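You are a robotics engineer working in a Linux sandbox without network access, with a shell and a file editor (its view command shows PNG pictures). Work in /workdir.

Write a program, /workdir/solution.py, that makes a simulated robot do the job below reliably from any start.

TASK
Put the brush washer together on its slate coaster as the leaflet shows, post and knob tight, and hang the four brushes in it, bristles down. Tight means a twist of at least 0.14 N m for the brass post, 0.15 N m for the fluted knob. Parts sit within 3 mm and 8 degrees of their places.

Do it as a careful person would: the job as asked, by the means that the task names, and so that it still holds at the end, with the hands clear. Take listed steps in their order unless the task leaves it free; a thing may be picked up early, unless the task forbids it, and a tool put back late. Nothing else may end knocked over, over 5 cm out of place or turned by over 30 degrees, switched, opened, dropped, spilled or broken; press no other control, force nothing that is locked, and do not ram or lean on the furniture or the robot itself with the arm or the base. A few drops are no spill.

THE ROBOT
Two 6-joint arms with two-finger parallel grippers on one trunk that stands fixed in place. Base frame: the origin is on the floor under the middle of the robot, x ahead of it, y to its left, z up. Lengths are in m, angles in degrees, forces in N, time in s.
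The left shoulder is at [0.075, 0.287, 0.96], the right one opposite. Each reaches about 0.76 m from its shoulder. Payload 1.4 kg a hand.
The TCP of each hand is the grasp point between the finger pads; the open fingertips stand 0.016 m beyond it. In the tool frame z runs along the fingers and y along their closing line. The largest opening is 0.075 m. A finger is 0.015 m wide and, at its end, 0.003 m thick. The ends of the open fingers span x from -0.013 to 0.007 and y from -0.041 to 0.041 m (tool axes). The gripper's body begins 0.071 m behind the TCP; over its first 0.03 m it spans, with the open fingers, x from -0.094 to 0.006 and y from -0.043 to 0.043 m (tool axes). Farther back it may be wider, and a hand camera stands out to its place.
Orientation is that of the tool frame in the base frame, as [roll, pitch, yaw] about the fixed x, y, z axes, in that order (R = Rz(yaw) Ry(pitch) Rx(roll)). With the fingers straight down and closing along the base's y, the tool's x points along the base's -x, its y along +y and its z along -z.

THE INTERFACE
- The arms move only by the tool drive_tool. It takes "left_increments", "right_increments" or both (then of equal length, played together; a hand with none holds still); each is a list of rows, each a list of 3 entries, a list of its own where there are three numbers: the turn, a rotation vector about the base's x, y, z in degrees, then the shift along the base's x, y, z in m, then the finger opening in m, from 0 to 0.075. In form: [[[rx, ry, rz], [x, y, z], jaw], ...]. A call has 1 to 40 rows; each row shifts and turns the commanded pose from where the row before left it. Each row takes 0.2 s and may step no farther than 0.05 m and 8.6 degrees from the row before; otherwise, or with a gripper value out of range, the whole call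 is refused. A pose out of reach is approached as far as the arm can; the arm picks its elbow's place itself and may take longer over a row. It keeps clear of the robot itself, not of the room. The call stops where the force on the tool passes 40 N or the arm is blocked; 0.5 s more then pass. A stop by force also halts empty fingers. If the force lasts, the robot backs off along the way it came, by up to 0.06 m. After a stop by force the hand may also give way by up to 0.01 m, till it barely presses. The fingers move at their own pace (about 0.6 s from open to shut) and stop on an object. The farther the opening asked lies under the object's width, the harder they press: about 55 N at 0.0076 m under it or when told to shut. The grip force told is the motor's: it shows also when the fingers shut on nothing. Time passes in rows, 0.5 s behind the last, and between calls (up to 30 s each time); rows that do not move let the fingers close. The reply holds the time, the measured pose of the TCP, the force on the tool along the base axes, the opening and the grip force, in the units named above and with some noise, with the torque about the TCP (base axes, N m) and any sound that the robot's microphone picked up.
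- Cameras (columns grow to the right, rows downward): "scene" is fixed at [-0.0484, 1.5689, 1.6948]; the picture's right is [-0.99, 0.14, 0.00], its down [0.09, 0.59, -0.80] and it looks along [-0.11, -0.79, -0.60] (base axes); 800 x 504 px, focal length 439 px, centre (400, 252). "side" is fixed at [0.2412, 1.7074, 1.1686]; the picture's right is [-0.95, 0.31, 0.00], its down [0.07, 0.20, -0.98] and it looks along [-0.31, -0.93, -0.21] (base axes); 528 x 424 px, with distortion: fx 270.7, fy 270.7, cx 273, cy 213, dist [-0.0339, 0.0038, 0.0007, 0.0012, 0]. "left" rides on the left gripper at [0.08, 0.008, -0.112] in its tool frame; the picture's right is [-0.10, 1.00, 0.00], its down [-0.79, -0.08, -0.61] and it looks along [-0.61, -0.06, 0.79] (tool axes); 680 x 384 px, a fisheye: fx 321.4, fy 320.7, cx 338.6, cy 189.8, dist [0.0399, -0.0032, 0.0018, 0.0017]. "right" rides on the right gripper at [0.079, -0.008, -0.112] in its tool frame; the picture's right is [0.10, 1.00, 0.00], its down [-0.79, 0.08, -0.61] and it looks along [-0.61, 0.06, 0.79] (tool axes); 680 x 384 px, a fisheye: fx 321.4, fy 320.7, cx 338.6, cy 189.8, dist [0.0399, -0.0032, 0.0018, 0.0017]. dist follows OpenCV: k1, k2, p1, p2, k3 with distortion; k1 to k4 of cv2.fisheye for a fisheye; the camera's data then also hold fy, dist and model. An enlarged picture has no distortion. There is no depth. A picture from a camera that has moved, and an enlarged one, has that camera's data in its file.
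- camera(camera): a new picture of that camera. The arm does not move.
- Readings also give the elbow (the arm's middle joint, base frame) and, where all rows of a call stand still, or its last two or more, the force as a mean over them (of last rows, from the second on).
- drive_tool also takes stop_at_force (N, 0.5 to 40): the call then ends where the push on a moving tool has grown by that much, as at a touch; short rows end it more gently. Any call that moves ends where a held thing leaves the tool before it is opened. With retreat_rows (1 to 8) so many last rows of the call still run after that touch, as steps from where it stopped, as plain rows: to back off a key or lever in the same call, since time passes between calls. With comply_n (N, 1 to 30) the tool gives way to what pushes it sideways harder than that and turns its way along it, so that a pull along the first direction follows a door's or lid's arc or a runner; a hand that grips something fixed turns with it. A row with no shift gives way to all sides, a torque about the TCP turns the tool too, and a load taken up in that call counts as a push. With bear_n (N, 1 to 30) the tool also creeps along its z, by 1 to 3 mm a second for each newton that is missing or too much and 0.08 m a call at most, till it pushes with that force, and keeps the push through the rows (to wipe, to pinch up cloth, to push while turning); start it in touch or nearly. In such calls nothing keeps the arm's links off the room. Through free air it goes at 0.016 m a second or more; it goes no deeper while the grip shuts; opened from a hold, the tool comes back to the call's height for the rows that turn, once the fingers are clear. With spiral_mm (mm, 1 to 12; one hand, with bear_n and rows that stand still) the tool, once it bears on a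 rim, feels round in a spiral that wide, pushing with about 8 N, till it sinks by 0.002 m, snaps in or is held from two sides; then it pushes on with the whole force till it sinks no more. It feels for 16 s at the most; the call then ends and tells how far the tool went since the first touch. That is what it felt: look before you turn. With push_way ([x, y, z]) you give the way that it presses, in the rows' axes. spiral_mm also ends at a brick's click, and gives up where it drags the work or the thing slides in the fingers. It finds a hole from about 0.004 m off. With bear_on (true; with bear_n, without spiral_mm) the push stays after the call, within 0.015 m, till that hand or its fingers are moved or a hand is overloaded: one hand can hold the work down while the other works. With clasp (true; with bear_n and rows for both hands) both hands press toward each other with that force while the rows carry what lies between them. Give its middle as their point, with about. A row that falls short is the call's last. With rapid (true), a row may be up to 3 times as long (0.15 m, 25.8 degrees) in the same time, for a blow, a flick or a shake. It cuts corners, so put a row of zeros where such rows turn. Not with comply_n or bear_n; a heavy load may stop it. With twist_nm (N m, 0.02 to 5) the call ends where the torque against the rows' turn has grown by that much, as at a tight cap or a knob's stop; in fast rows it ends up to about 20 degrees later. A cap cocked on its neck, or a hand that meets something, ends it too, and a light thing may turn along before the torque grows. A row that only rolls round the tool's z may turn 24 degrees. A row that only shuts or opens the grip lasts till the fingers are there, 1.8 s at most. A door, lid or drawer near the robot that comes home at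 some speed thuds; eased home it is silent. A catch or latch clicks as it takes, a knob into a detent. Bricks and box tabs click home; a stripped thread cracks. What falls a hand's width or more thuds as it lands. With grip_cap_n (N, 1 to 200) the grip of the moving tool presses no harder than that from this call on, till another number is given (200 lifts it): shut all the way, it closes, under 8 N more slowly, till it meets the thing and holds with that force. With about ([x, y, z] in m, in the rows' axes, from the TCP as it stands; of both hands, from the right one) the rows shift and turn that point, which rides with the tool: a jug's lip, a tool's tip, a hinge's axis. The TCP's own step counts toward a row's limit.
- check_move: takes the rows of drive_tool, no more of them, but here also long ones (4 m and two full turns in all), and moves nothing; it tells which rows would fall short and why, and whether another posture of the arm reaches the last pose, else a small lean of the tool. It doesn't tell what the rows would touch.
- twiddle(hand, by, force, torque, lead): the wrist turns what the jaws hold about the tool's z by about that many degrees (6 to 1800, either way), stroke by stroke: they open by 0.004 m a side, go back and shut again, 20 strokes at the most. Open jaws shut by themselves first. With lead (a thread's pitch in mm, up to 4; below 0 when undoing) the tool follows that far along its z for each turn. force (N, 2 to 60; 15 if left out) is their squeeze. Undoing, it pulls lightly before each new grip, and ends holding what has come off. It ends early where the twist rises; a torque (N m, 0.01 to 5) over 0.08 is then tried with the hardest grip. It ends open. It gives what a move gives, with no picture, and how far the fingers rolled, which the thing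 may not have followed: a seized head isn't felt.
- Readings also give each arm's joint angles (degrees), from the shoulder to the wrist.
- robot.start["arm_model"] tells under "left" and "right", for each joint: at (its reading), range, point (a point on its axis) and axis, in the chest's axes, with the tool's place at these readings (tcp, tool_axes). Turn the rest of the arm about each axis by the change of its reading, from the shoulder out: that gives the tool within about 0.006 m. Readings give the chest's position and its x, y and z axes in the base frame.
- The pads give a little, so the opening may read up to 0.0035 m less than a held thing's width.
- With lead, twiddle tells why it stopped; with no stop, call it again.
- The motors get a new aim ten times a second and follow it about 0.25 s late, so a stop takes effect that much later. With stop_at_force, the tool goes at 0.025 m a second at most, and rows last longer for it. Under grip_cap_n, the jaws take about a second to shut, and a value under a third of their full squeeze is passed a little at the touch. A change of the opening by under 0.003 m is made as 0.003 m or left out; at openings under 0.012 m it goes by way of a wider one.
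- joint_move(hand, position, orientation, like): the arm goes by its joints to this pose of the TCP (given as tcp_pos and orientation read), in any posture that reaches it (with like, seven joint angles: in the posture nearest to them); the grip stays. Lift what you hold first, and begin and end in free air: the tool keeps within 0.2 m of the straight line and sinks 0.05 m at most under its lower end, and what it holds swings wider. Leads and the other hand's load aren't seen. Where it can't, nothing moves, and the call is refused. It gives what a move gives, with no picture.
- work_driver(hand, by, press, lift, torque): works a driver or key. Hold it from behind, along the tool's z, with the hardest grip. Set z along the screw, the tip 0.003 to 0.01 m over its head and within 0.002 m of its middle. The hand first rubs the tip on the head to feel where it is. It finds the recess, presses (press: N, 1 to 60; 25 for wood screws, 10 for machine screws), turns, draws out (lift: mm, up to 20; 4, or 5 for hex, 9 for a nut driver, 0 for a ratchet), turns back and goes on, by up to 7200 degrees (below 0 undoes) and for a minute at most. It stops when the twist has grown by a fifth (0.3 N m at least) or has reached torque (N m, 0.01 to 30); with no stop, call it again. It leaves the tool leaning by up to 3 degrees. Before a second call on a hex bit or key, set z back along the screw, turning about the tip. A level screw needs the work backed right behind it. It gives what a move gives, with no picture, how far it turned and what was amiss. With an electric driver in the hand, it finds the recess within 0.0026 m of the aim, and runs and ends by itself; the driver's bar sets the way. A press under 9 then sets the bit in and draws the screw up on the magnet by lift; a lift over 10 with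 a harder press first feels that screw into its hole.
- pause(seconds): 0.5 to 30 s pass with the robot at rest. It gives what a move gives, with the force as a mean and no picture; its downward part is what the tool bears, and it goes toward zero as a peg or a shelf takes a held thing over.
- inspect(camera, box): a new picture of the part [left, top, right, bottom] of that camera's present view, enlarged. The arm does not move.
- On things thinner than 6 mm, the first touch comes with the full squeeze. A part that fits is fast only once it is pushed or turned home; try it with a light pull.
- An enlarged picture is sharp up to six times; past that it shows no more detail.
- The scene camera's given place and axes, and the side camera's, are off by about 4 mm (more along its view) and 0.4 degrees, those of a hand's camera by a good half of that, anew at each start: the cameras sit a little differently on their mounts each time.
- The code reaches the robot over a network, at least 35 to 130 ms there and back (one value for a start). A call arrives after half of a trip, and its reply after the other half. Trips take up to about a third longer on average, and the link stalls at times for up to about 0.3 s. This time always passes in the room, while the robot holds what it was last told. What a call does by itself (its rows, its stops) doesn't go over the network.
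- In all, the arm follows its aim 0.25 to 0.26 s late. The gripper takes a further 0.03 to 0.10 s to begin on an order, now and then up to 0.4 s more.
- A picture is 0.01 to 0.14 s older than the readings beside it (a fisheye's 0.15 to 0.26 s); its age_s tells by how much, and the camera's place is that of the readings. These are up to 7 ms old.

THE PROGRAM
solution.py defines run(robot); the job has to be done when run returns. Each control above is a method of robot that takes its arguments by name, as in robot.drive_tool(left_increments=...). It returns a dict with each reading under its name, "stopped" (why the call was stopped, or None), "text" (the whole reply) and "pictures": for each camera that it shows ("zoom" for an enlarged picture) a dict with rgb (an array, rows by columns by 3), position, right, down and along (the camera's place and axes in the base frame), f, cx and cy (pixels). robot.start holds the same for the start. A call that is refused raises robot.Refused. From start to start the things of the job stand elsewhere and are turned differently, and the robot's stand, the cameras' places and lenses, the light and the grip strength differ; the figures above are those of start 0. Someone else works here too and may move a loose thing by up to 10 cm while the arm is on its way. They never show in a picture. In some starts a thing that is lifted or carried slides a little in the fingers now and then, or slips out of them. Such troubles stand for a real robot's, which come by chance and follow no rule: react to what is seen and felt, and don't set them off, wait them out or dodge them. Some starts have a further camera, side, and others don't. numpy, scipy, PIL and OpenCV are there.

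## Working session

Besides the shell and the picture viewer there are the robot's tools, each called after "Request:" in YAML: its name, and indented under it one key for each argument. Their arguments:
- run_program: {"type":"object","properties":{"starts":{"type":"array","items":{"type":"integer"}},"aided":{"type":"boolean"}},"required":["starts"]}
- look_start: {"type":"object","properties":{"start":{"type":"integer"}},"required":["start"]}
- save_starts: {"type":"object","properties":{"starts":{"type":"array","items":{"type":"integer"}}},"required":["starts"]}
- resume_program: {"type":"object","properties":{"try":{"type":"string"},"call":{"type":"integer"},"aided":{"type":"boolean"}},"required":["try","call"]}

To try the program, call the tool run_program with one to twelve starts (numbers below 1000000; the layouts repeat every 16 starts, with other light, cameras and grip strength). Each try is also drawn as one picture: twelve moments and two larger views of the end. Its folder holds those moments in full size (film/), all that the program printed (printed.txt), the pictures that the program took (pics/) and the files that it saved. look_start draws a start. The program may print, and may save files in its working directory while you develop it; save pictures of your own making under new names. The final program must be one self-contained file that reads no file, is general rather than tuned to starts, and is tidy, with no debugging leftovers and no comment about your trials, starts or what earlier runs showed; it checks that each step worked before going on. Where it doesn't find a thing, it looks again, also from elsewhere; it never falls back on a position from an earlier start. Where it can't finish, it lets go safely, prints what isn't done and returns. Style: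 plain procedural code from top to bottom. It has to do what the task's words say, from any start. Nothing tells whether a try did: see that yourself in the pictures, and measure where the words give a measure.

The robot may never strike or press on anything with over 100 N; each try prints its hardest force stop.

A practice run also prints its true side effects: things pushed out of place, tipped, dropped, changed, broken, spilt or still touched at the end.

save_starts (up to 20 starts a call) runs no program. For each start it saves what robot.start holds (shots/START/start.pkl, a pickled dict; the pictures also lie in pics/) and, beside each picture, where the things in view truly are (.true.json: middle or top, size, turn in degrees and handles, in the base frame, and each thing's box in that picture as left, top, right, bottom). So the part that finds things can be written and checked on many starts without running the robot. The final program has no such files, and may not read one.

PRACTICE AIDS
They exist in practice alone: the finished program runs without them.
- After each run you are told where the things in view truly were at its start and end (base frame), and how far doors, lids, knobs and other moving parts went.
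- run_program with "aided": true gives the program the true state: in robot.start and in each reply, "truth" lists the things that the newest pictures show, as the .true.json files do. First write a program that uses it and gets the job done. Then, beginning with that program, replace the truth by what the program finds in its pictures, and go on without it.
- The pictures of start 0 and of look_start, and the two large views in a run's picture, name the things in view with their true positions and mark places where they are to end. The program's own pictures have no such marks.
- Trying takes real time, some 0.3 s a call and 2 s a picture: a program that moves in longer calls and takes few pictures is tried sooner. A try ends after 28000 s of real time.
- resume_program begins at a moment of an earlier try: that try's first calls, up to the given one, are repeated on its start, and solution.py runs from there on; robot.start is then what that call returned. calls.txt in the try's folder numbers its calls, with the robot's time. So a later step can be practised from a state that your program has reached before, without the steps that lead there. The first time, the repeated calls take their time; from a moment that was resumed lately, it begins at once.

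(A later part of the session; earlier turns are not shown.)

```bash
cd /workdir; cat src/60_handling.py src/62_placing.py
```

```text
# ---------------------------------------------------------------- planning how to carry a part

# Per part, in mm: its width in the grip, the fingers' play round it, how far beyond the TCP its axis lies,
# and the height of that point (of the holder and the knob: of the fingertips).
GRIP = {"pot": (8, 24, 4, 46), "sieve": (18, 20, 6, 32), "post": (16, 22, 4, 40), "holder": (22, 22, 8, 12),
        "knob": (26, 22, 8, 2.5), "brush": (11.5, 16, 7, 134)}
# What it sits on, and in mm: at what height, at what height it first meets it, and at what height it is let go.
SEAT = {"pot": ("coaster", 16, 23, 16), "sieve": ("pot", 4, 56, 4), "post": ("pot", 44, 55, 49),
        "holder": ("post", 52, 85, 52), "knob": ("post", 74, 85, 81), "brush": ("holder", -66, 10, -61)}
# What is measured together with it.
LANDMARKS = {"pot": ["coaster"], "sieve": ["pot", "coaster"], "post": ["pot", "coaster"], "holder": ["post", "pot"],
             "knob": ["pot", "coaster"], "brush": ["holder", "pot"]}


def opening(name):
    width, play = GRIP[kind(name)][:2]
    return (width + play) * MM


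def grasp(name, lean, spin):
    """The tool's pose in a part's frame, its fingers leaning so far from the part's axis."""
    depth, height = GRIP[kind(name)][2:]
    if kind(name) in ("holder", "knob"):
        height += (16 - depth) * np.cos(np.radians(lean)) + 6 * abs(np.sin(np.radians(lean)))
    return frame(attitude(spin, lean), (0, 0, height * MM)) @ shift(z=-depth * MM)


def off_table(name, T):
    """The tool's pose, raised a little if the fingertips would touch the table."""
    corners = apply(T, [(x, y * (opening(name) / 2 + 0.003), 0.016) for x in (0.006, -0.007) for y in (-1, 1)])
    return shift(z=float(np.clip(TABLE + 1.2 * MM - corners[:, 2].min(), 0, 0.008))) @ T


def grip_pose(name, at, lean, spin):
    return off_table(name, at @ grasp(name, lean, spin))


def seat(name, lift=0.0):
    """Where a part belongs, or that far above."""
    on, height = SEAT[kind(name)][:2]
    x, y = RINGS[THINGS[name]["ring"]] if kind(name) == "brush" else (0, 0)
    return pose(on) @ shift(x * MM, y * MM, height * MM + lift)


def entry(name):
    return (SEAT[kind(name)][2] - SEAT[kind(name)][1]) * MM


def release(name):
    return (SEAT[kind(name)][3] - SEAT[kind(name)][1]) * MM


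def withdrawn(T):
    return shift(z=0.02) @ T @ shift(z=-0.03)


def cost_of(hand, poses, jaw, room):
    """How awkward it is to pass through these poses; infinite where it can't be done."""
    free = gap = 1e3
    for T in poses:
        free = min(free, slack(hand, T))
        if free < 3:
            return np.inf
    for T in poses:
        gap = min(gap, clearance(hand, T, jaw, room))
        if gap < 0.001:
            return np.inf
    q = joints(hand, poses[0])
    return max(0, 16 - free) / 6 + max(0, 0.012 - gap) / 0.006 + (q[5] / 80) ** 2 + ((q[4] - 90) / 50) ** 2


def leans(name, at):
    if at[2, 2] > 0.7 and kind(name) != "brush":
        return range(10, 65, 5)
    return range(20 if at[2, 2] > 0.3 else 55, 130, 5)


def best_take(hand, name, at, lean, room):
    """The cost and the spin of the best way to take a part that is at a pose."""
    options = [(np.inf, 0)]
    level = heading(at[2, :2] * -1)
    for spin in range(30, 390, 60) if name == "post" and at[2, 2] > 0.7 else level + np.arange(0, 360, 15):
        T = grip_pose(name, at, lean, spin)
        if T[2, 2] < -0.4 and abs(T[2, 1]) < 0.3:
            poses = [T, T @ shift(z=-0.03), T @ shift(z=-0.06), shift(z=0.04) @ T]
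            options.append((cost_of(hand, poses, opening(name), room) + (T[2, 1] / 0.25) ** 2, spin))
    return min(options)


def best_give(hand, name, G, room):
    """The cost of the best way to put a part in its place when it is held at G, and the pose above that place."""
    options = []
    for yaw in range(0, 360, 15):
        T = frame(rz(yaw), seat(name, release(name))[:3, 3]) @ G
        poses = [T, shift(z=entry(name) - release(name) + 0.02) @ T, withdrawn(T)]
        options.append((cost_of(hand, poses, (GRIP[kind(name)][0] + 10) * MM, room), poses[1]))
    return min(options, key=cost)


def lean_cost(name, lean):
    return ((lean - (65 if kind(name) == "brush" else 20)) / 25) ** 2


def give_costs(name):
    rooms = {hand: surroundings(hand, [name], other_arm=False) for hand in SIDE}
    return {(hand, lean): best_give(hand, name, grasp(name, lean, 0), rooms[hand])[0] + lean_cost(name, lean)
            for hand in SIDE for lean in leans(name, pose(name))}


def plan_carry(name, at, gives):
    """The cost, hand, lean and spin of the best way to carry a part from a pose to its place."""
    best = np.inf, None, None, None
    for (hand, lean), give in sorted(gives.items(), key=lambda item: item[1]):
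        if give < best[0]:
            take, spin = best_take(hand, name, at, lean, surroundings(hand, [name], other_arm=False))
            best = min(best, (take + give, hand, lean, spin), key=cost)
    return best


def free_spots(hand, name, R, G):
    """Places on the table where a hand can put down a part that it holds at G, best first, with their costs."""
    room, now, spots = surroundings(hand, [name], other_arm=False), pose(name), []
    bare = cv2.distanceTransform((S["bare"] > 0).astype(np.uint8), cv2.DIST_L2, 3) * CELL
    for x, y, turn in itertools.product(np.arange(0.27, 0.52, 0.04), np.arange(-0.52, 0.53, 0.04), range(0, 360, 30)):
        at = on_table(name, rz(turn) @ R, x, y)
        T = at @ G
        if slack(hand, T) > 8 and slack(hand, shift(z=0.04) @ T) > 8:
            balls = thing_balls(name, at)
            gap = min([sample(bare, (balls[None, :, :2] - GRID[0, 0, :2]) / CELL).min()]
                      + [gap_to_thing(balls, *item) for item in room["things"].items()])
            if gap > 0.02:
                q = joints(hand, T)
                spots.append((max(0, 0.05 - gap) / 0.02 + norm((at - now)[:2, 3]) / 0.4 + (q[5] / 90) ** 2, at))
    return sorted(spots, key=cost)


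def plan_relay(name, gives):
    """The cost, hand, lean and spin for taking a part, and where to put it down for a better grip."""
    best = np.inf, None, None, None, None
    for hand in SIDE:
        room = surroundings(hand, [name], other_arm=False)
        take, spin, lean = min(best_take(hand, name, pose(name), lean, room) + (lean,)
                               for lean in leans(name, pose(name)))
        if take < best[0]:
            G = inv(pose(name)) @ grip_pose(name, pose(name), lean, spin)
            spots = free_spots(hand, name, pose(name)[:3, :3], G)
            few = dict(sorted(gives.items(), key=lambda item: item[1])[:6])
            for total, at in spots[::len(spots) // 60 + 1]:
                total += take + cost_of(hand, [off_table(name, at @ G)], opening(name), room)
                if total + min(few.values()) < best[0]:
                    best = min(best, (total + plan_carry(name, at, few)[0], hand, lean, spin, at), key=cost)
    return best


# ---------------------------------------------------------------- taking and putting down

def in_hand(hand, name):
    """Takes a part to be gripped, and so to lie midway between the pads."""
    THINGS[name]["resting"] = pose(name)[:3, :3]
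    attach(name, hand)
    at = THINGS[name]["at"]
    point = apply(at, inv(at)[2, 3] * UP)
    at = shift(y=-point[1]) @ turn_about(point, swing(at[:3, 2], at[:3, 2] * [1, 0, 1])) @ at
    put(name, hand, at @ frame(rz(wrap(heading(at[1]) - 30, 60) * (name == "post"))), np.zeros(6))
    loosen(name, spread([0.5, 1.5, 0.5], [1.2, 0.3, 1.2]), pose(hand))
    S[hand]["holds"] = name


def gripping(hand, name):
    return -5 < S[hand]["width"] / MM - GRIP[kind(name)][0] < 3


def check_hold(hand, name):
    """Measures how a part sits in the fingers, where it may have slid."""
    for slide in (1, 3):
        loosen(name, slide * SLIDE, pose(hand))
        if gripping(hand, name) and look(hand, name):
            return
    raise Trouble("the %s is not in the hand as it should be" % name)


def confirm(hand, name):
    """Makes sure that a part is still where it was."""
    loosen(name, spread([0, 0, 1], [0.5, 0.5, 0]), frame(p=pose(name)[:3, 3]))
    if not look(hand, name):
        THINGS[name]["lost"] = True
        raise Trouble("the %s is not where it was" % name)


def pick(hand, name, lean, spin):
    travel(hand, grip_pose(name, pose(name), lean, spin) @ shift(z=-0.06), opening(name))
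    confirm(hand, name)
    T = grip_pose(name, pose(name), lean, spin)
    if slack(hand, T) < 0 or clearance(hand, T, opening(name), surroundings(hand, [name])) < -0.003:
        raise Trouble("the %s can't be taken as planned" % name)
    move(hand, T @ shift(z=-0.014))
    confirm(hand, name)
    settle(hand, grip_pose(name, pose(name), lean, spin), 1.2 * MM)
    set_jaw(hand, 0)
    log("gripped", name, S[hand]["width"], logo(inv(grip_pose(name, pose(name), lean, spin)) @ pose(hand)) * ([57.3] * 3 + [1000] * 3))  # dev
    if not gripping(hand, name):
        set_jaw(hand, opening(name))
        THINGS[name]["lost"] = True
        raise Trouble("the fingers missed the " + name)
    in_hand(hand, name)
    move(hand, shift(z=0.04) @ pose(hand), step=0.012)
    check_hold(hand, name)


def let_go(hand, name):
    set_jaw(hand, (GRIP[kind(name)][0] + 10) * MM)
    S[hand]["holds"] = None
    attach(name, None)
    move(hand, withdrawn(pose(hand)))


def set_down(hand, name, at):
    """Puts a held part on the table."""
    def over(height):
        return shift(z=height) @ off_table(name, at @ inv(pose(name)) @ pose(hand))

    travel(hand, over(0.035))
    loosen(name, SLIDE, pose(hand))
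    look(hand, name)
    move(hand, over(0.01))
    for height in (0.003, -0.001, -0.003):
        nudge(hand, (over(height) - pose(hand))[:3, 3], rotvec(over(0)[:3, :3] @ pose(hand)[:3, :3].T))
    drive(hand, [], (GRIP[kind(name)][0] + 4) * MM, rest=6)
    let_go(hand, name)
    put(name, None, on_table(name, at[:3, :3], *apply(pose(name), GRIP[kind(name)][3] * MM * UP)[:2]), spread(2.5, 3))
    confirm(hand, name)


def put_aside(hand, name):
    """Puts a held part on a free spot of the table, resting as it did before."""
    spots = free_spots(hand, name, THINGS[name]["resting"], inv(pose(name)) @ pose(hand))
    if not spots:
        raise Trouble("no room to put the %s down" % name)
    set_down(hand, name, spots[0][1])


def fetch(name):
    """Takes a part in a grip that will do for putting it in its place, by way of the table if need be."""
    for _ in range(3):
        gives = give_costs(name)
        direct = plan_carry(name, pose(name), gives)
        relay = plan_relay(name, gives) if cost(direct) > 4 else direct
        log("plan", name, direct, relay[:4])  # dev
        if cost(min(direct, relay, key=cost)) == np.inf:
            break
        if cost(direct) <= cost(relay):
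            return pick(direct[1], name, *direct[2:])
        pick(relay[1], name, *relay[2:4])
        set_down(relay[1], name, relay[4])
    THINGS[name]["lost"] = True
    raise Trouble("no way to carry the " + name)


# ---------------------------------------------------------------- putting parts together

def miss(name):
    """How far a part is from its place: sideways (a brush at its collar), upward and in degrees."""
    off = inv(seat(name)) @ pose(name)
    collar = np.clip(0.071 - off[2, 3], 0, 0.071) * (kind(name) == "brush")
    return norm(apply(off, collar * UP)[:2]), off[2, 3], angle(off[:3, 2], UP)


def look_at_joint(eye, name):
    """Measures a part together with what it goes on; tells whether the part was seen."""
    below = LANDMARKS[kind(name)]
    if THINGS[name]["on"] in SIDE:
        loosen(name, 0.1 * SLIDE, pose(THINGS[name]["on"]))
    pic = take_picture(eye, np.concatenate([extent(part, 3) for part in (name, below[below[0] == "post"])]))
    seen = measure(eye, pic, [name] + below)
    if "holder" in [name] + below and "holder" not in seen and THINGS["holder"]["on"] == "post" and seen:
        seen += ["holder"] * measure_turn(eye, pic, "holder")
    if not set(seen) & set(below):
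        THINGS["coaster"]["lost"] = True
        raise Trouble("the coaster is not where it was")
    return name in seen and ("holder" in seen or name not in BRUSHES)


def look_at_held(eye, name):
    if not look_at_joint(eye, name):
        raise Trouble("the %s is not to be seen over its place" % name)


def side_views(eye, name):
    """Two poses, well apart, from which a free hand sees the tip of a held brush and its ring."""
    ring, room, options = seat(name, entry(name))[:3, 3], surroundings(eye), []
    room["arm"] = np.concatenate([room["arm"], room["arm"] - [0, 0, 0.09, 0]])
    points = np.array([ring + rz(a) @ vec(0.007, 0, z) for a in range(0, 360, 45) for z in (0, 0.002, 0.04)])
    for awkward, T in views(eye, ring, 45, room):
        view = inv(T @ THINGS["camera " + eye]["at"])
        scene = {other: view @ pose(other) for other in STEPS + ["fingers " + OTHER[eye]] if other != name}
        options.append((awkward + 8 * (1 - unhidden(apply(view, points), scene, 0.3).mean()), T,
                        unit((ring - inv(view)[:3, 3]) * [1, 1, 0])))
    if not options:
        raise Trouble("the other hand has no view of the ring")
    best = min(options, key=cost)
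    other = min(options, key=lambda option: cost(option) + 8 * (option[2] @ best[2]) ** 2)
    log("views %.1f %.1f apart %.0f" % (best[0], other[0], angle(best[2], other[2])), best[1][:3, 3], other[1][:3, 3])  # dev
    return other[1], best[1]


def step_to(hand, name, lift):
    """Moves a held part upright over its place, to so far above it."""
    now, goal = pose(name), seat(name, lift)
    spin = rotvec(swing(now[:3, 2], goal[:3, 2]))
    nudge(hand, (goal - now)[:3, 3], spin * (norm(spin) > np.radians(0.5)), now[:3, 3])
    off = inv(seat(name)) @ pose(name)  # dev
    log("   step", "%.1f" % (lift / MM), off[:3, 3] / MM, "%.1f" % miss(name)[2], "lag", (S[hand]["aim"] - S[hand]["read"])[:3, 3] / MM, S["reply"][hand + "_ft_force"])  # dev


def line_up(hand, eye, name):
    """Brings a held part to just over where it enters."""
    within = (1.5 if kind(name) in ("brush", "pot") else 0.9) * MM
    for lifts in ((0.012, 0.008), (0.005, 0.003), (0.002,), (0.002,), (0.002,), ()):
        look_at_held(eye, name)
        if len(lifts) < 2 and miss(name)[0] < within:
            return
        for lift in lifts:
            step_to(hand, name, entry(name) + lift)


def lower_to(hand, eye, name, lift):
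    """Lets a held part down, pressing only lightly; tells whether it got there."""
    for _ in range(3):
        step_to(hand, name, lift)
        if miss(name)[1] < lift + 0.0015:
            break
    loosen("pot" if name != "pot" else "coaster", spread(0, [0.3, 0.3, 0]))
    look_at_held(eye, name)
    log("   lowered", "%.1f" % (lift / MM), np.array(miss(name)) * [1000, 1000, 1])  # dev
    return miss(name)[1] < lift + (0.005 if lift > release(name) + 0.005 and lift < entry(name) - 0.008 else 0.0028)


def insert(hand, eye, name):
    """Lines a part up and lets it down into its place, anew as long as it meets an edge; tells whether it went in."""
    first, last = entry(name) - 0.0045, release(name) - 0.001
    for _ in range(6):
        line_up(hand, eye, name)
        hover = S[hand]["aim"]
        lifts = np.linspace(first, last, 1 + int(np.ceil((first - last - 0.001) / 0.025)))
        if all(lower_to(hand, eye, name, lift) and miss(name)[0] < 0.004 for lift in lifts):
            return True
        drive(hand, [shift(z=0.012) @ hover], step=0.012)
    return False


def take_as_seated(name, lift=0.0):
    on = SEAT[kind(name)][0]
    turn = heading((inv(pose(on)) @ pose(name))[:3, 0])
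    play = {"pot": 0.8, "sieve": 0.4, "holder": 0.4, "brush": 1.0}.get(kind(name), 0.1)
    put(name, on, inv(pose(on)) @ seat(name, lift) @ frame(rz(turn)),
        spread([0.2, 0.2, 2 * (name in SYMMETRY)], [play, play, 0.2 + lift / MM / 4]))


def check_seat(eye, name):
    """Tells whether a part that was let go sits in its place; if not, it counts as loose or as lost."""
    before, top = pose(name), release(name) * (name in THREADED)
    lift = float(np.clip(miss(name)[1], 0, top))
    take_as_seated(name, lift)
    loosen(name, spread([1.5, 1.5, 0], [1, 1, 1.5]), seat(name, 0.071 * (kind(name) == "brush")))
    THINGS[name]["lost"] = False
    seen = look_at_joint(eye, name)
    sideways, upward, tilt = miss(name)
    log("placed", name, seen, np.array(miss(name)) * [1000, 1000, 1])  # dev
    if seen and sideways < 0.003 and upward < top + 0.0028 and tilt < 7:
        take_as_seated(name, lift)
        return True
    put(name, None, pose(name) if seen else before, spread(3, 3))
    THINGS[name]["lost"] = not seen
    return False


def put_in(hand, name):
    """Puts a held part in its place, or on its thread."""
    awkward, over = best_give(hand, name, inv(pose(name)) @ pose(hand), surroundings(hand, [name], other_arm=False))
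    if awkward == np.inf:
        put_aside(hand, name)
        raise Trouble("the %s could not be put in with that grip" % name)
    travel(hand, over)
    check_hold(hand, name)
    eye = OTHER[hand] if kind(name) == "brush" else hand
    for T in side_views(eye, name) if eye != hand else []:
        travel(eye, T, 0.075, may_park=False)
        look_at_held(eye, name)
        step_to(hand, name, entry(name) + 0.015)
    if not insert(hand, eye, name):
        put_aside(hand, name)
        raise Trouble("the %s does not go in" % name)
    let_go(hand, name)
    if not check_seat(eye, name):
        raise Trouble("the %s does not sit in its place" % name)


def choose_ring(name):
    """Gives a brush the free ring that would be hardest to get at once the others are taken."""
    taken = [THINGS[other]["ring"] for other in BRUSHES if THINGS[other]["on"] == "holder"]
    hand = min(SIDE, key=lambda side: norm(pose(name)[:3, 3] - arm_base(side)))
    room, places, hardness = surroundings(hand, [name], other_arm=False), {}, {}
    for ring in set(range(4)) - set(taken):
        THINGS[name]["ring"] = ring
        places[ring] = seat(name)
    for ring in places:
        THINGS[name]["ring"] = ring
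        things = {**room["things"], **{"brush in %d" % other: at for other, at in places.items() if other != ring}}
        hardness[ring] = sum(min(9, cost(best_give(hand, name, grasp(name, lean, 0), dict(room, things=things))))
                             for lean in (65, 85))
    THINGS[name]["ring"] = max(hardness, key=hardness.get)
    log("rings", hardness)  # dev
```

```bash
cd /workdir; cat src/70_screwing.py src/80_main.py src/90_dev.py; cat build.py sm lg off.py; ls dev
```

```text
# ---------------------------------------------------------------- screwing

THREADED = ("post", "knob")
PITCH = 1.25 * MM
GIVE = vec(0.72, 0.8, 0.9, 6.1, 6.1, 5.9)
LIGHT, FIRM = 2.5, 19.0


def wrench(name, lean, yaw):
    """The tool's pose for turning a part that stands on its thread."""
    return frame(p=pose(name)[:3, 3] - 3 * MM * (name == "knob") * UP) @ grasp(name, lean, yaw)


def turning_jaw(name):
    return (GRIP[name][0] + 15) * MM


def pressing(hand, T, push):
    """The command that makes the soft joints (GIVE: degrees per N m) push straight down with the tool at T."""
    read = reading_for(hand, T)
    q = joints(hand, read)
    points, axes, nominal = chain(hand, q)
    torques = (np.cross(apply(nominal, 0.005 * UP) - points, -push * UP) * axes).sum(1)
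    return chain(hand, q + GIVE * torques)[2] @ inv(nominal) @ read


def can_turn(hand, name, T, push, room):
    if slack(hand, T) < 6 or clearance(hand, T, turning_jaw(name), room) < 0.004:
        return False
    command = pressing(hand, T, push)
    return slack(hand, command) > 6 and gap_to_bar(hand_balls(command, 0.03)) > 0.003


def plan_strokes(name, push, span):
    """The hand, the part, the lean, and the headings (up to span apart) between which it can be turned."""
    options = []
    for hand, lean in itertools.product(SIDE, (0, 10, 20, 30, 40)):
        room = surroundings(hand, [name], other_arm=False)
        middle = azimuth(hand, pose(name)[:3, 3])
        yaws = np.array([yaw for yaw in middle + np.arange(-100, 101, 10)
                         if can_turn(hand, name, wrench(name, lean, yaw), push, room)])
        run = max(np.split(yaws, np.flatnonzero(np.diff(yaws) > 11) + 1), key=len)
        if len(run) > 4:
            width = min(span, run[-1] - run[0])
            centre = np.clip(middle, run[0] + width / 2, run[-1] - width / 2)
            near = norm((pose(hand) - pose(name))[:3, 3]) < 0.12
            free = slack(hand, withdrawn(wrench(name, lean, centre)))
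            if free > 5:
                options.append((abs(lean - 12) + 3 * max(0, 20 - free) - width / 2 - 8 * near,
                                hand, name, lean, centre - width / 2, centre + width / 2))
    if not options:
        raise Trouble("no way to turn the " + name)
    log("strokes", min(options))  # dev
    return min(options)[1:]


def yaw_of(hand):
    return heading(pose(hand)[:3, 1]) - 90


def sweep(hand, name, lean, start, end, step, push=0.0, **options):
    """Swings the hand round the part's axis."""
    yaws = np.linspace(start, end, int(abs(end - start) / step) + 2)[1:]
    drive(hand, [pressing(hand, wrench(name, lean, yaw), push) for yaw in yaws], turn=step + 0.3, step=0.05, **options)


def look_at_thread(hand, name):
    if not look_at_joint(hand, name):
        THINGS[name]["lost"] = True
        raise Trouble("the %s is not to be seen on its thread" % name)


def approach_thread(hand, name, lean, low, high):
    travel(hand, withdrawn(wrench(name, lean, (low + high) / 2)), turning_jaw(name))
    look_at_thread(hand, name)
    move(hand, wrench(name, lean, (low + high) / 2))


def leave_thread(hand, name, lean, low, high):
    sweep(hand, name, lean, low, (low + high) / 2, 8)
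    move(hand, withdrawn(pose(hand)))


def stroke(hand, name, lean, low, high, push):
    """Grips the part near the heading high and turns it toward low; gives the turn and the twist that was felt."""
    spare = (high - heading(pose(name)[:3, 0]) + 38) % 60 - 8
    start = high - (spare if name == "post" and high - spare - low > 40 else 0)
    sweep(hand, name, lean, start + wrap(yaw_of(hand) - start + 90) - 90, start, 20, rapid=True, rest=1)
    look_at_thread(hand, name)
    settle(hand, wrench(name, lean, start), 1.3 * MM, height=2, tries=3)
    set_jaw(hand, 0)
    yaw, twists = start, []
    try:
        if not gripping(hand, name):
            raise Trouble("the fingers missed the " + name)
        ramp = [push] if push == LIGHT else np.linspace(push / 4, push, 4)
        drive(hand, [pressing(hand, wrench(name, lean, start), part) for part in ramp], step=0.012)
        for end in np.linspace(start, low, 2 if push == LIGHT else 6)[1:]:
            sweep(hand, name, lean, yaw, end, 8 if push == LIGHT else 5, push)
            yaw = end
            twists.append(S["reply"][hand + "_wrist_torque"][2])
    finally:
        if push > LIGHT:
            drive(hand, [pressing(hand, wrench(name, lean, yaw), push * k / 4) for k in (3, 2, 1, 0)], step=0.012)
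        set_jaw(hand, turning_jaw(name))
    turn = (start - yaw_of(hand) + 30) % 360 - 30
    sunk = min(max(miss(name)[1], 0), turn / 360 * PITCH)
    THINGS[name]["at"] = THINGS[name]["at"] @ frame(rz(-turn), (0, 0, -sunk))
    loosen(name, spread([0, 0, 4 * (name == "post")], [0, 0, 0.25]))
    loosen("pot", spread([0.05, 0.05, 0], [0.5, 0.5, 0.02]))
    loosen("coaster", spread(0, [0.3, 0.3, 0]))
    log("   stroke %.0f" % turn, "push", push, "twist", twists, "h %.2f" % (miss(name)[1] / MM), dev_turns())  # dev
    return turn, float(np.mean(twists[-3:]))


def screw_home(name):
    """Runs a part down its thread, then tightens it while pressing the pot into the coaster so that it holds."""
    plan = plan_strokes(name, LIGHT, 190)
    approach_thread(*plan)
    left = (miss(name)[1] / PITCH + 0.1) * 360
    while left > 0 or miss(name)[1] > 0.5 * MM:
        if left < -3 * 360:
            raise Trouble("the %s does not go down its thread" % name)
        left -= max(20, stroke(*plan, LIGHT)[0])
    firm_plan = plan_strokes(name, FIRM, 130)
    if firm_plan[:3] != plan[:3]:
        leave_thread(*plan)
        approach_thread(*firm_plan)
    checkpoint(name + "down")  # dev
    if not any(stroke(*firm_plan, FIRM)[1] > 0.3 for _ in range(6)):
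        raise Trouble("the %s does not get tight" % name)
    leave_thread(*firm_plan)
    look_at_thread(firm_plan[0], name)
    if miss(name)[1] > 0.0015:
        raise Trouble("the %s is tight before it is down" % name)
    take_as_seated(name)
    if name == "knob":
        measure_turn(firm_plan[0], close_up(firm_plan[0], "holder"), "holder")


# ---------------------------------------------------------------- the job

def back_away(hand):
    """After a mishap: draws a hand clear, and notes if its part has slipped out."""
    name = S[hand]["holds"]
    drive(hand, [], rest=3)
    if name and gripping(hand, name):
        sideways, upward, _ = miss(name)
        move(hand, shift(z=0.02 + max(0, entry(name) - upward) * (sideways < 0.05)) @ pose(hand))
        return
    if name:
        S[hand]["holds"] = None
        attach(name, None)
        THINGS[name]["lost"] = True
    if pose(hand)[2, 3] < 0.95:
        move(hand, raised(hand, withdrawn(pose(hand)), 0.88))


def find_again(name):
    """Looks for a lost part in its place if it was lost near there, and then on the table."""
    last = pose(name)[:3, 3] * [1, 1, 0] + TABLE * UP
    if name != "coaster" and norm((last - pose("coaster")[:3, 3])[:2]) < 0.06:
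        eye = watch(seat(name)[:3, 3], 30)
        if eye and check_seat(eye, name):
            return
    search([name], [last] * (not known(name)))


def install(name):
    """Sees one part into its place, taking up the work again from where a mishap left it."""
    for attempt in range(8):
        try:
            for hand in SIDE if attempt else []:
                back_away(hand)
            for part in ("coaster", name):
                if THINGS[part]["lost"]:
                    find_again(part)
            if THINGS[name]["on"] is None:
                if name in BRUSHES:
                    choose_ring(name)
                fetch(name)
            if THINGS[name]["on"] in SIDE:
                put_in(THINGS[name]["on"], name)
            checkpoint(name.replace(" ", ""))  # dev
            if name in THREADED:
                screw_home(name)
                checkpoint(name + "tight")  # dev
            return
        except Trouble as trouble:
            print("%s: %s" % (name, trouble))
            log("TROUBLE", name, trouble)  # dev
            checkpoint("trouble%d" % S["reply"]["clock"])  # dev
    raise Trouble("gave up on the " + name)


def stand_clear(hand):
    """Puts down what the hand may still hold, and takes it out of the way."""
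    for step in (lambda: S[hand]["holds"] and put_aside(hand, S[hand]["holds"]), lambda: park(hand)):
        try:
            step()
        except Trouble as trouble:
            print("While clearing the %s hand: %s" % (hand, trouble))


def run(robot):
    begin(robot)
    left = list(STEPS)
    try:
        survey()
        checkpoint("survey")  # dev
        while left:
            install(left[0])
            left.pop(0)
        print("The brush washer is together and the four brushes hang in it.")
    except Trouble as trouble:
        print("Stopped, as I %s. Not done: %s." % (trouble, ", ".join(left)))
    for hand in SIDE:
        stand_clear(hand)


import pickle, time
from PIL import Image
np.set_printoptions(precision=2, suppress=True, linewidth=220)
DEV = {"n": 0, "t0": time.time(), "file": None}


def log(*a):
    if DEV["file"] is None:
        DEV["file"] = open("log.txt", "w")
    print("[%4.0f|%4.0f]" % (S.get("reply", {}).get("clock", 0), time.time() - DEV["t0"]), *a, file=DEV["file"], flush=True)


def note_text(reply):
    for line in reply["text"].splitlines():
        if not re.match(r"(clock|chest|truth|(left|right)(_| joints allow))", line):
            log("  TEXT", line[:300])


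def show(hand, pic, names, result):
    DEV["n"] += 1
    img = ((pic["rgb"] / 255.) ** 0.7 * 255).astype(np.uint8).copy()
    for name in names:
        u, good = result["dev"][name]
        for p, g in zip(u, good):
            cv2.circle(img, tuple((p * 16).astype(int)), 11, (0, 255, 0) if g > .4 else (255, 0, 255), -1, cv2.LINE_AA, 4)
    Image.fromarray(img[::-1, ::-1]).save("fit%03d.jpg" % DEV["n"], quality=88)
    exp = relative(names, "camera " + hand)[0]
    log("  fit%03d" % DEV["n"], hand, "x%.1f" % (pic["f"] / 321), "sur %.0f" % result["surprise"], " | ".join(
        "%s %.2f/%d d%.1fmm %.1fdeg" % (n, result["match"][n], len(result["dev"][n][0]), norm(a[:3, 3] - b[:3, 3]) / MM, angle(a[:3, 2], b[:3, 2]))
        for n, a, b in zip(names, exp, result["poses"])))


def truth(word, reply=None):
    return [t for t in (reply or S["robot"].start)["truth"] if word in t["name"]]


def put_truth():
    for name, word in (("coaster", "coaster"), ("pot", "pot"), ("sieve", "sieve"), ("holder", "holder"), ("knob", "knob"), ("post", "brass")):
        t = truth(word)[0]
        put(name, None, frame(rz(t["yaw"] + 30 * (name == "post")), t["centre"][:2] + [t["foot_top_z"][0]]),
            spread([1, 1, 3] if name == "post" else [.05, .05, 2 * (name == "holder")], [1, 1, .1]))
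    put("block", "post", shift(z=-0.006), spread(0, 0))
    attach("block", None)
    for i, t in enumerate(truth("wash")):
        R = rz(t["yaw"] + 90) @ ry(90)
        put(BRUSHES[i], None, frame(R, np.array(t["centre"]) - R[:, 2] * 0.085), spread([1, 1, 0], 1))


WORDS = {"post": "brass", "brush": "wash", "block": "block"}
CENTRE = {"coaster": 11.5, "pot": 28, "sieve": 20, "post": 42.5, "holder": 11, "knob": 9.5, "brush": 85, "block": 12}


def against_truth(names):
    if not DEV.get("truth"):
        return
    out = []
    for n in names:
        if kind(n) in CENTRE:
            c = apply(pose(n), [0, 0, CENTRE[kind(n)] * MM])
            ts = [t for t in DEV["truth"] if WORDS.get(kind(n), kind(n)) in t["name"]]
            if ts:
                t = min(ts, key=lambda t: norm(c - t["centre"]))
                out.append("%s %s z%.0f tilt %.0f/%s yaw %s" % (n, np.round((c - t["centre"]) / MM), t["foot_top_z"][0] / MM, angle(pose(n)[:3, 2], UP), t["tilt"], t["yaw"]))
    if out: log("         truth:", " | ".join(out))


def checkpoint(tag):
    state = {k: v for k, v in S.items() if k not in ("robot", "reply")}
    pickle.dump((state, THINGS, S["reply"]["clock"]), open("ck_%s.pkl" % tag, "wb"))
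    log("CHECKPOINT", tag, "clock", S["reply"]["clock"])


def restore(robot, blob):
    import base64, zlib
    state, things, _ = pickle.loads(zlib.decompress(base64.b64decode(blob)))
    S.update(state, robot=robot, reply=robot.start)
    THINGS.update(things)
    take_reply(robot.start)


def dev_turns():
    t = {w: [x for x in S["reply"].get("truth", []) if w in x["name"]] for w in ("knob", "holder", "brass", "pot", "coaster")}
    return " ".join("%s %.0f/%d/%.0f" % (w, v[0]["yaw"], v[0]["tilt"], v[0]["foot_top_z"][0] / MM) for w, v in t.items() if v)


def dump_case(hand, pic, names, results):
    if len(results) > 1 and pic["f"] > 400:
        DEV["case"] = DEV.get("case", 0) + 1
        log("  case%03d" % DEV["case"], names, ["/".join("%.2f" % v for v in r["match"].values()) + " s%.0f" % r["surprise"] for r in results])
        if DEV["case"] < 60:
            state = {k: v for k, v in S.items() if k not in ("robot", "reply", "bare")}
            pickle.dump((state, THINGS, hand, {k: v for k, v in pic.items() if k not in ("log", "field")}, names, DEV.get("truth")), open("case%03d.pkl" % DEV["case"], "wb"))
import sys,glob,re,base64,zlib
final=len(sys.argv)>1 and sys.argv[1]=='final'
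out=''
files=sorted(glob.glob('src/[0-8]*.py'))
for f in files: out+=open(f).read()
if final:
    out=''.join(l for l in out.splitlines(True) if not l.rstrip().endswith('# dev'))
else:
    out+=open('src/90_dev.py').read()
    open('lib.py','w').write(out)
    for f in sys.argv[1:]:
        if f.endswith('.pkl'): out+='\n\nBLOB = %r\n'%base64.b64encode(zlib.compress(open(f,'rb').read()))
        else: out+='\n\n'+open(f).read()
open('solution.py','w').write(out)
compile(out,'solution.py','exec')
#!/bin/bash
# sm RUNNUMBER : short summary of a batch
for d in $(ls -d runs/$1_start* | sort -V); do echo "== ${d#runs/} $(tail -1 $d/log.txt | cut -c1-11) $(grep -c ' case' $d/log.txt) cases"; grep -h TROUBLE $d/log.txt | cut -c1-${2:-150}; grep -Ev '^[a-z]+( [1-4])?: ' $d/printed.txt | tail -4 | cut -c1-200; done
#!/bin/bash
# lg RUN [grep -v pattern] [width]
grep -Ev "${2:- fit0| fit[1-9]|truth:}" runs/$1/log.txt | sed -E 's/np\.(float|int)64//g; s/([0-9]\.[0-9]{3})[0-9]+/\1/g; s/  +/ /g' | cut -c1-${3:-220}
import lib, json, pickle, glob
from lib import *
class Fake:
    def __init__(self, s):
        self.start = pickle.load(open(f'shots/{s}/start.pkl','rb'))
        things = []
        for f in sorted(glob.glob(f'shots/{s}/pics/*.true.json'), key=lambda f: 'scene' not in f):
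            for t in json.load(open(f))['things']:
                if not any(t['name'] == u['name'] and t['centre'] == u['centre'] for u in things): things.append(t)
        self.start['truth'] = things
def load(s, upto=0):
    begin(Fake(s)); put_truth()
    for name in ("pot", "sieve", "post", "holder", "knob")[:upto]:
        on, height = SEAT[name][:2]
        put(name, on, shift(z=height * MM), spread(0.1, 0.1))
    for h in SIDE: S[h]["read"] = S[h]["aim"] = park_pose(h)
lib.log = lambda *a: None
def data(s): return pickle.load(open('runs/%s_start%d/survey.pkl'%('022' if s<8 else '023',s),'rb'))
base0.py
kin0.py
models0.py
vis0.py
x1.py
x2.py
x3.py
x4.py
x5.py
x6.py
```

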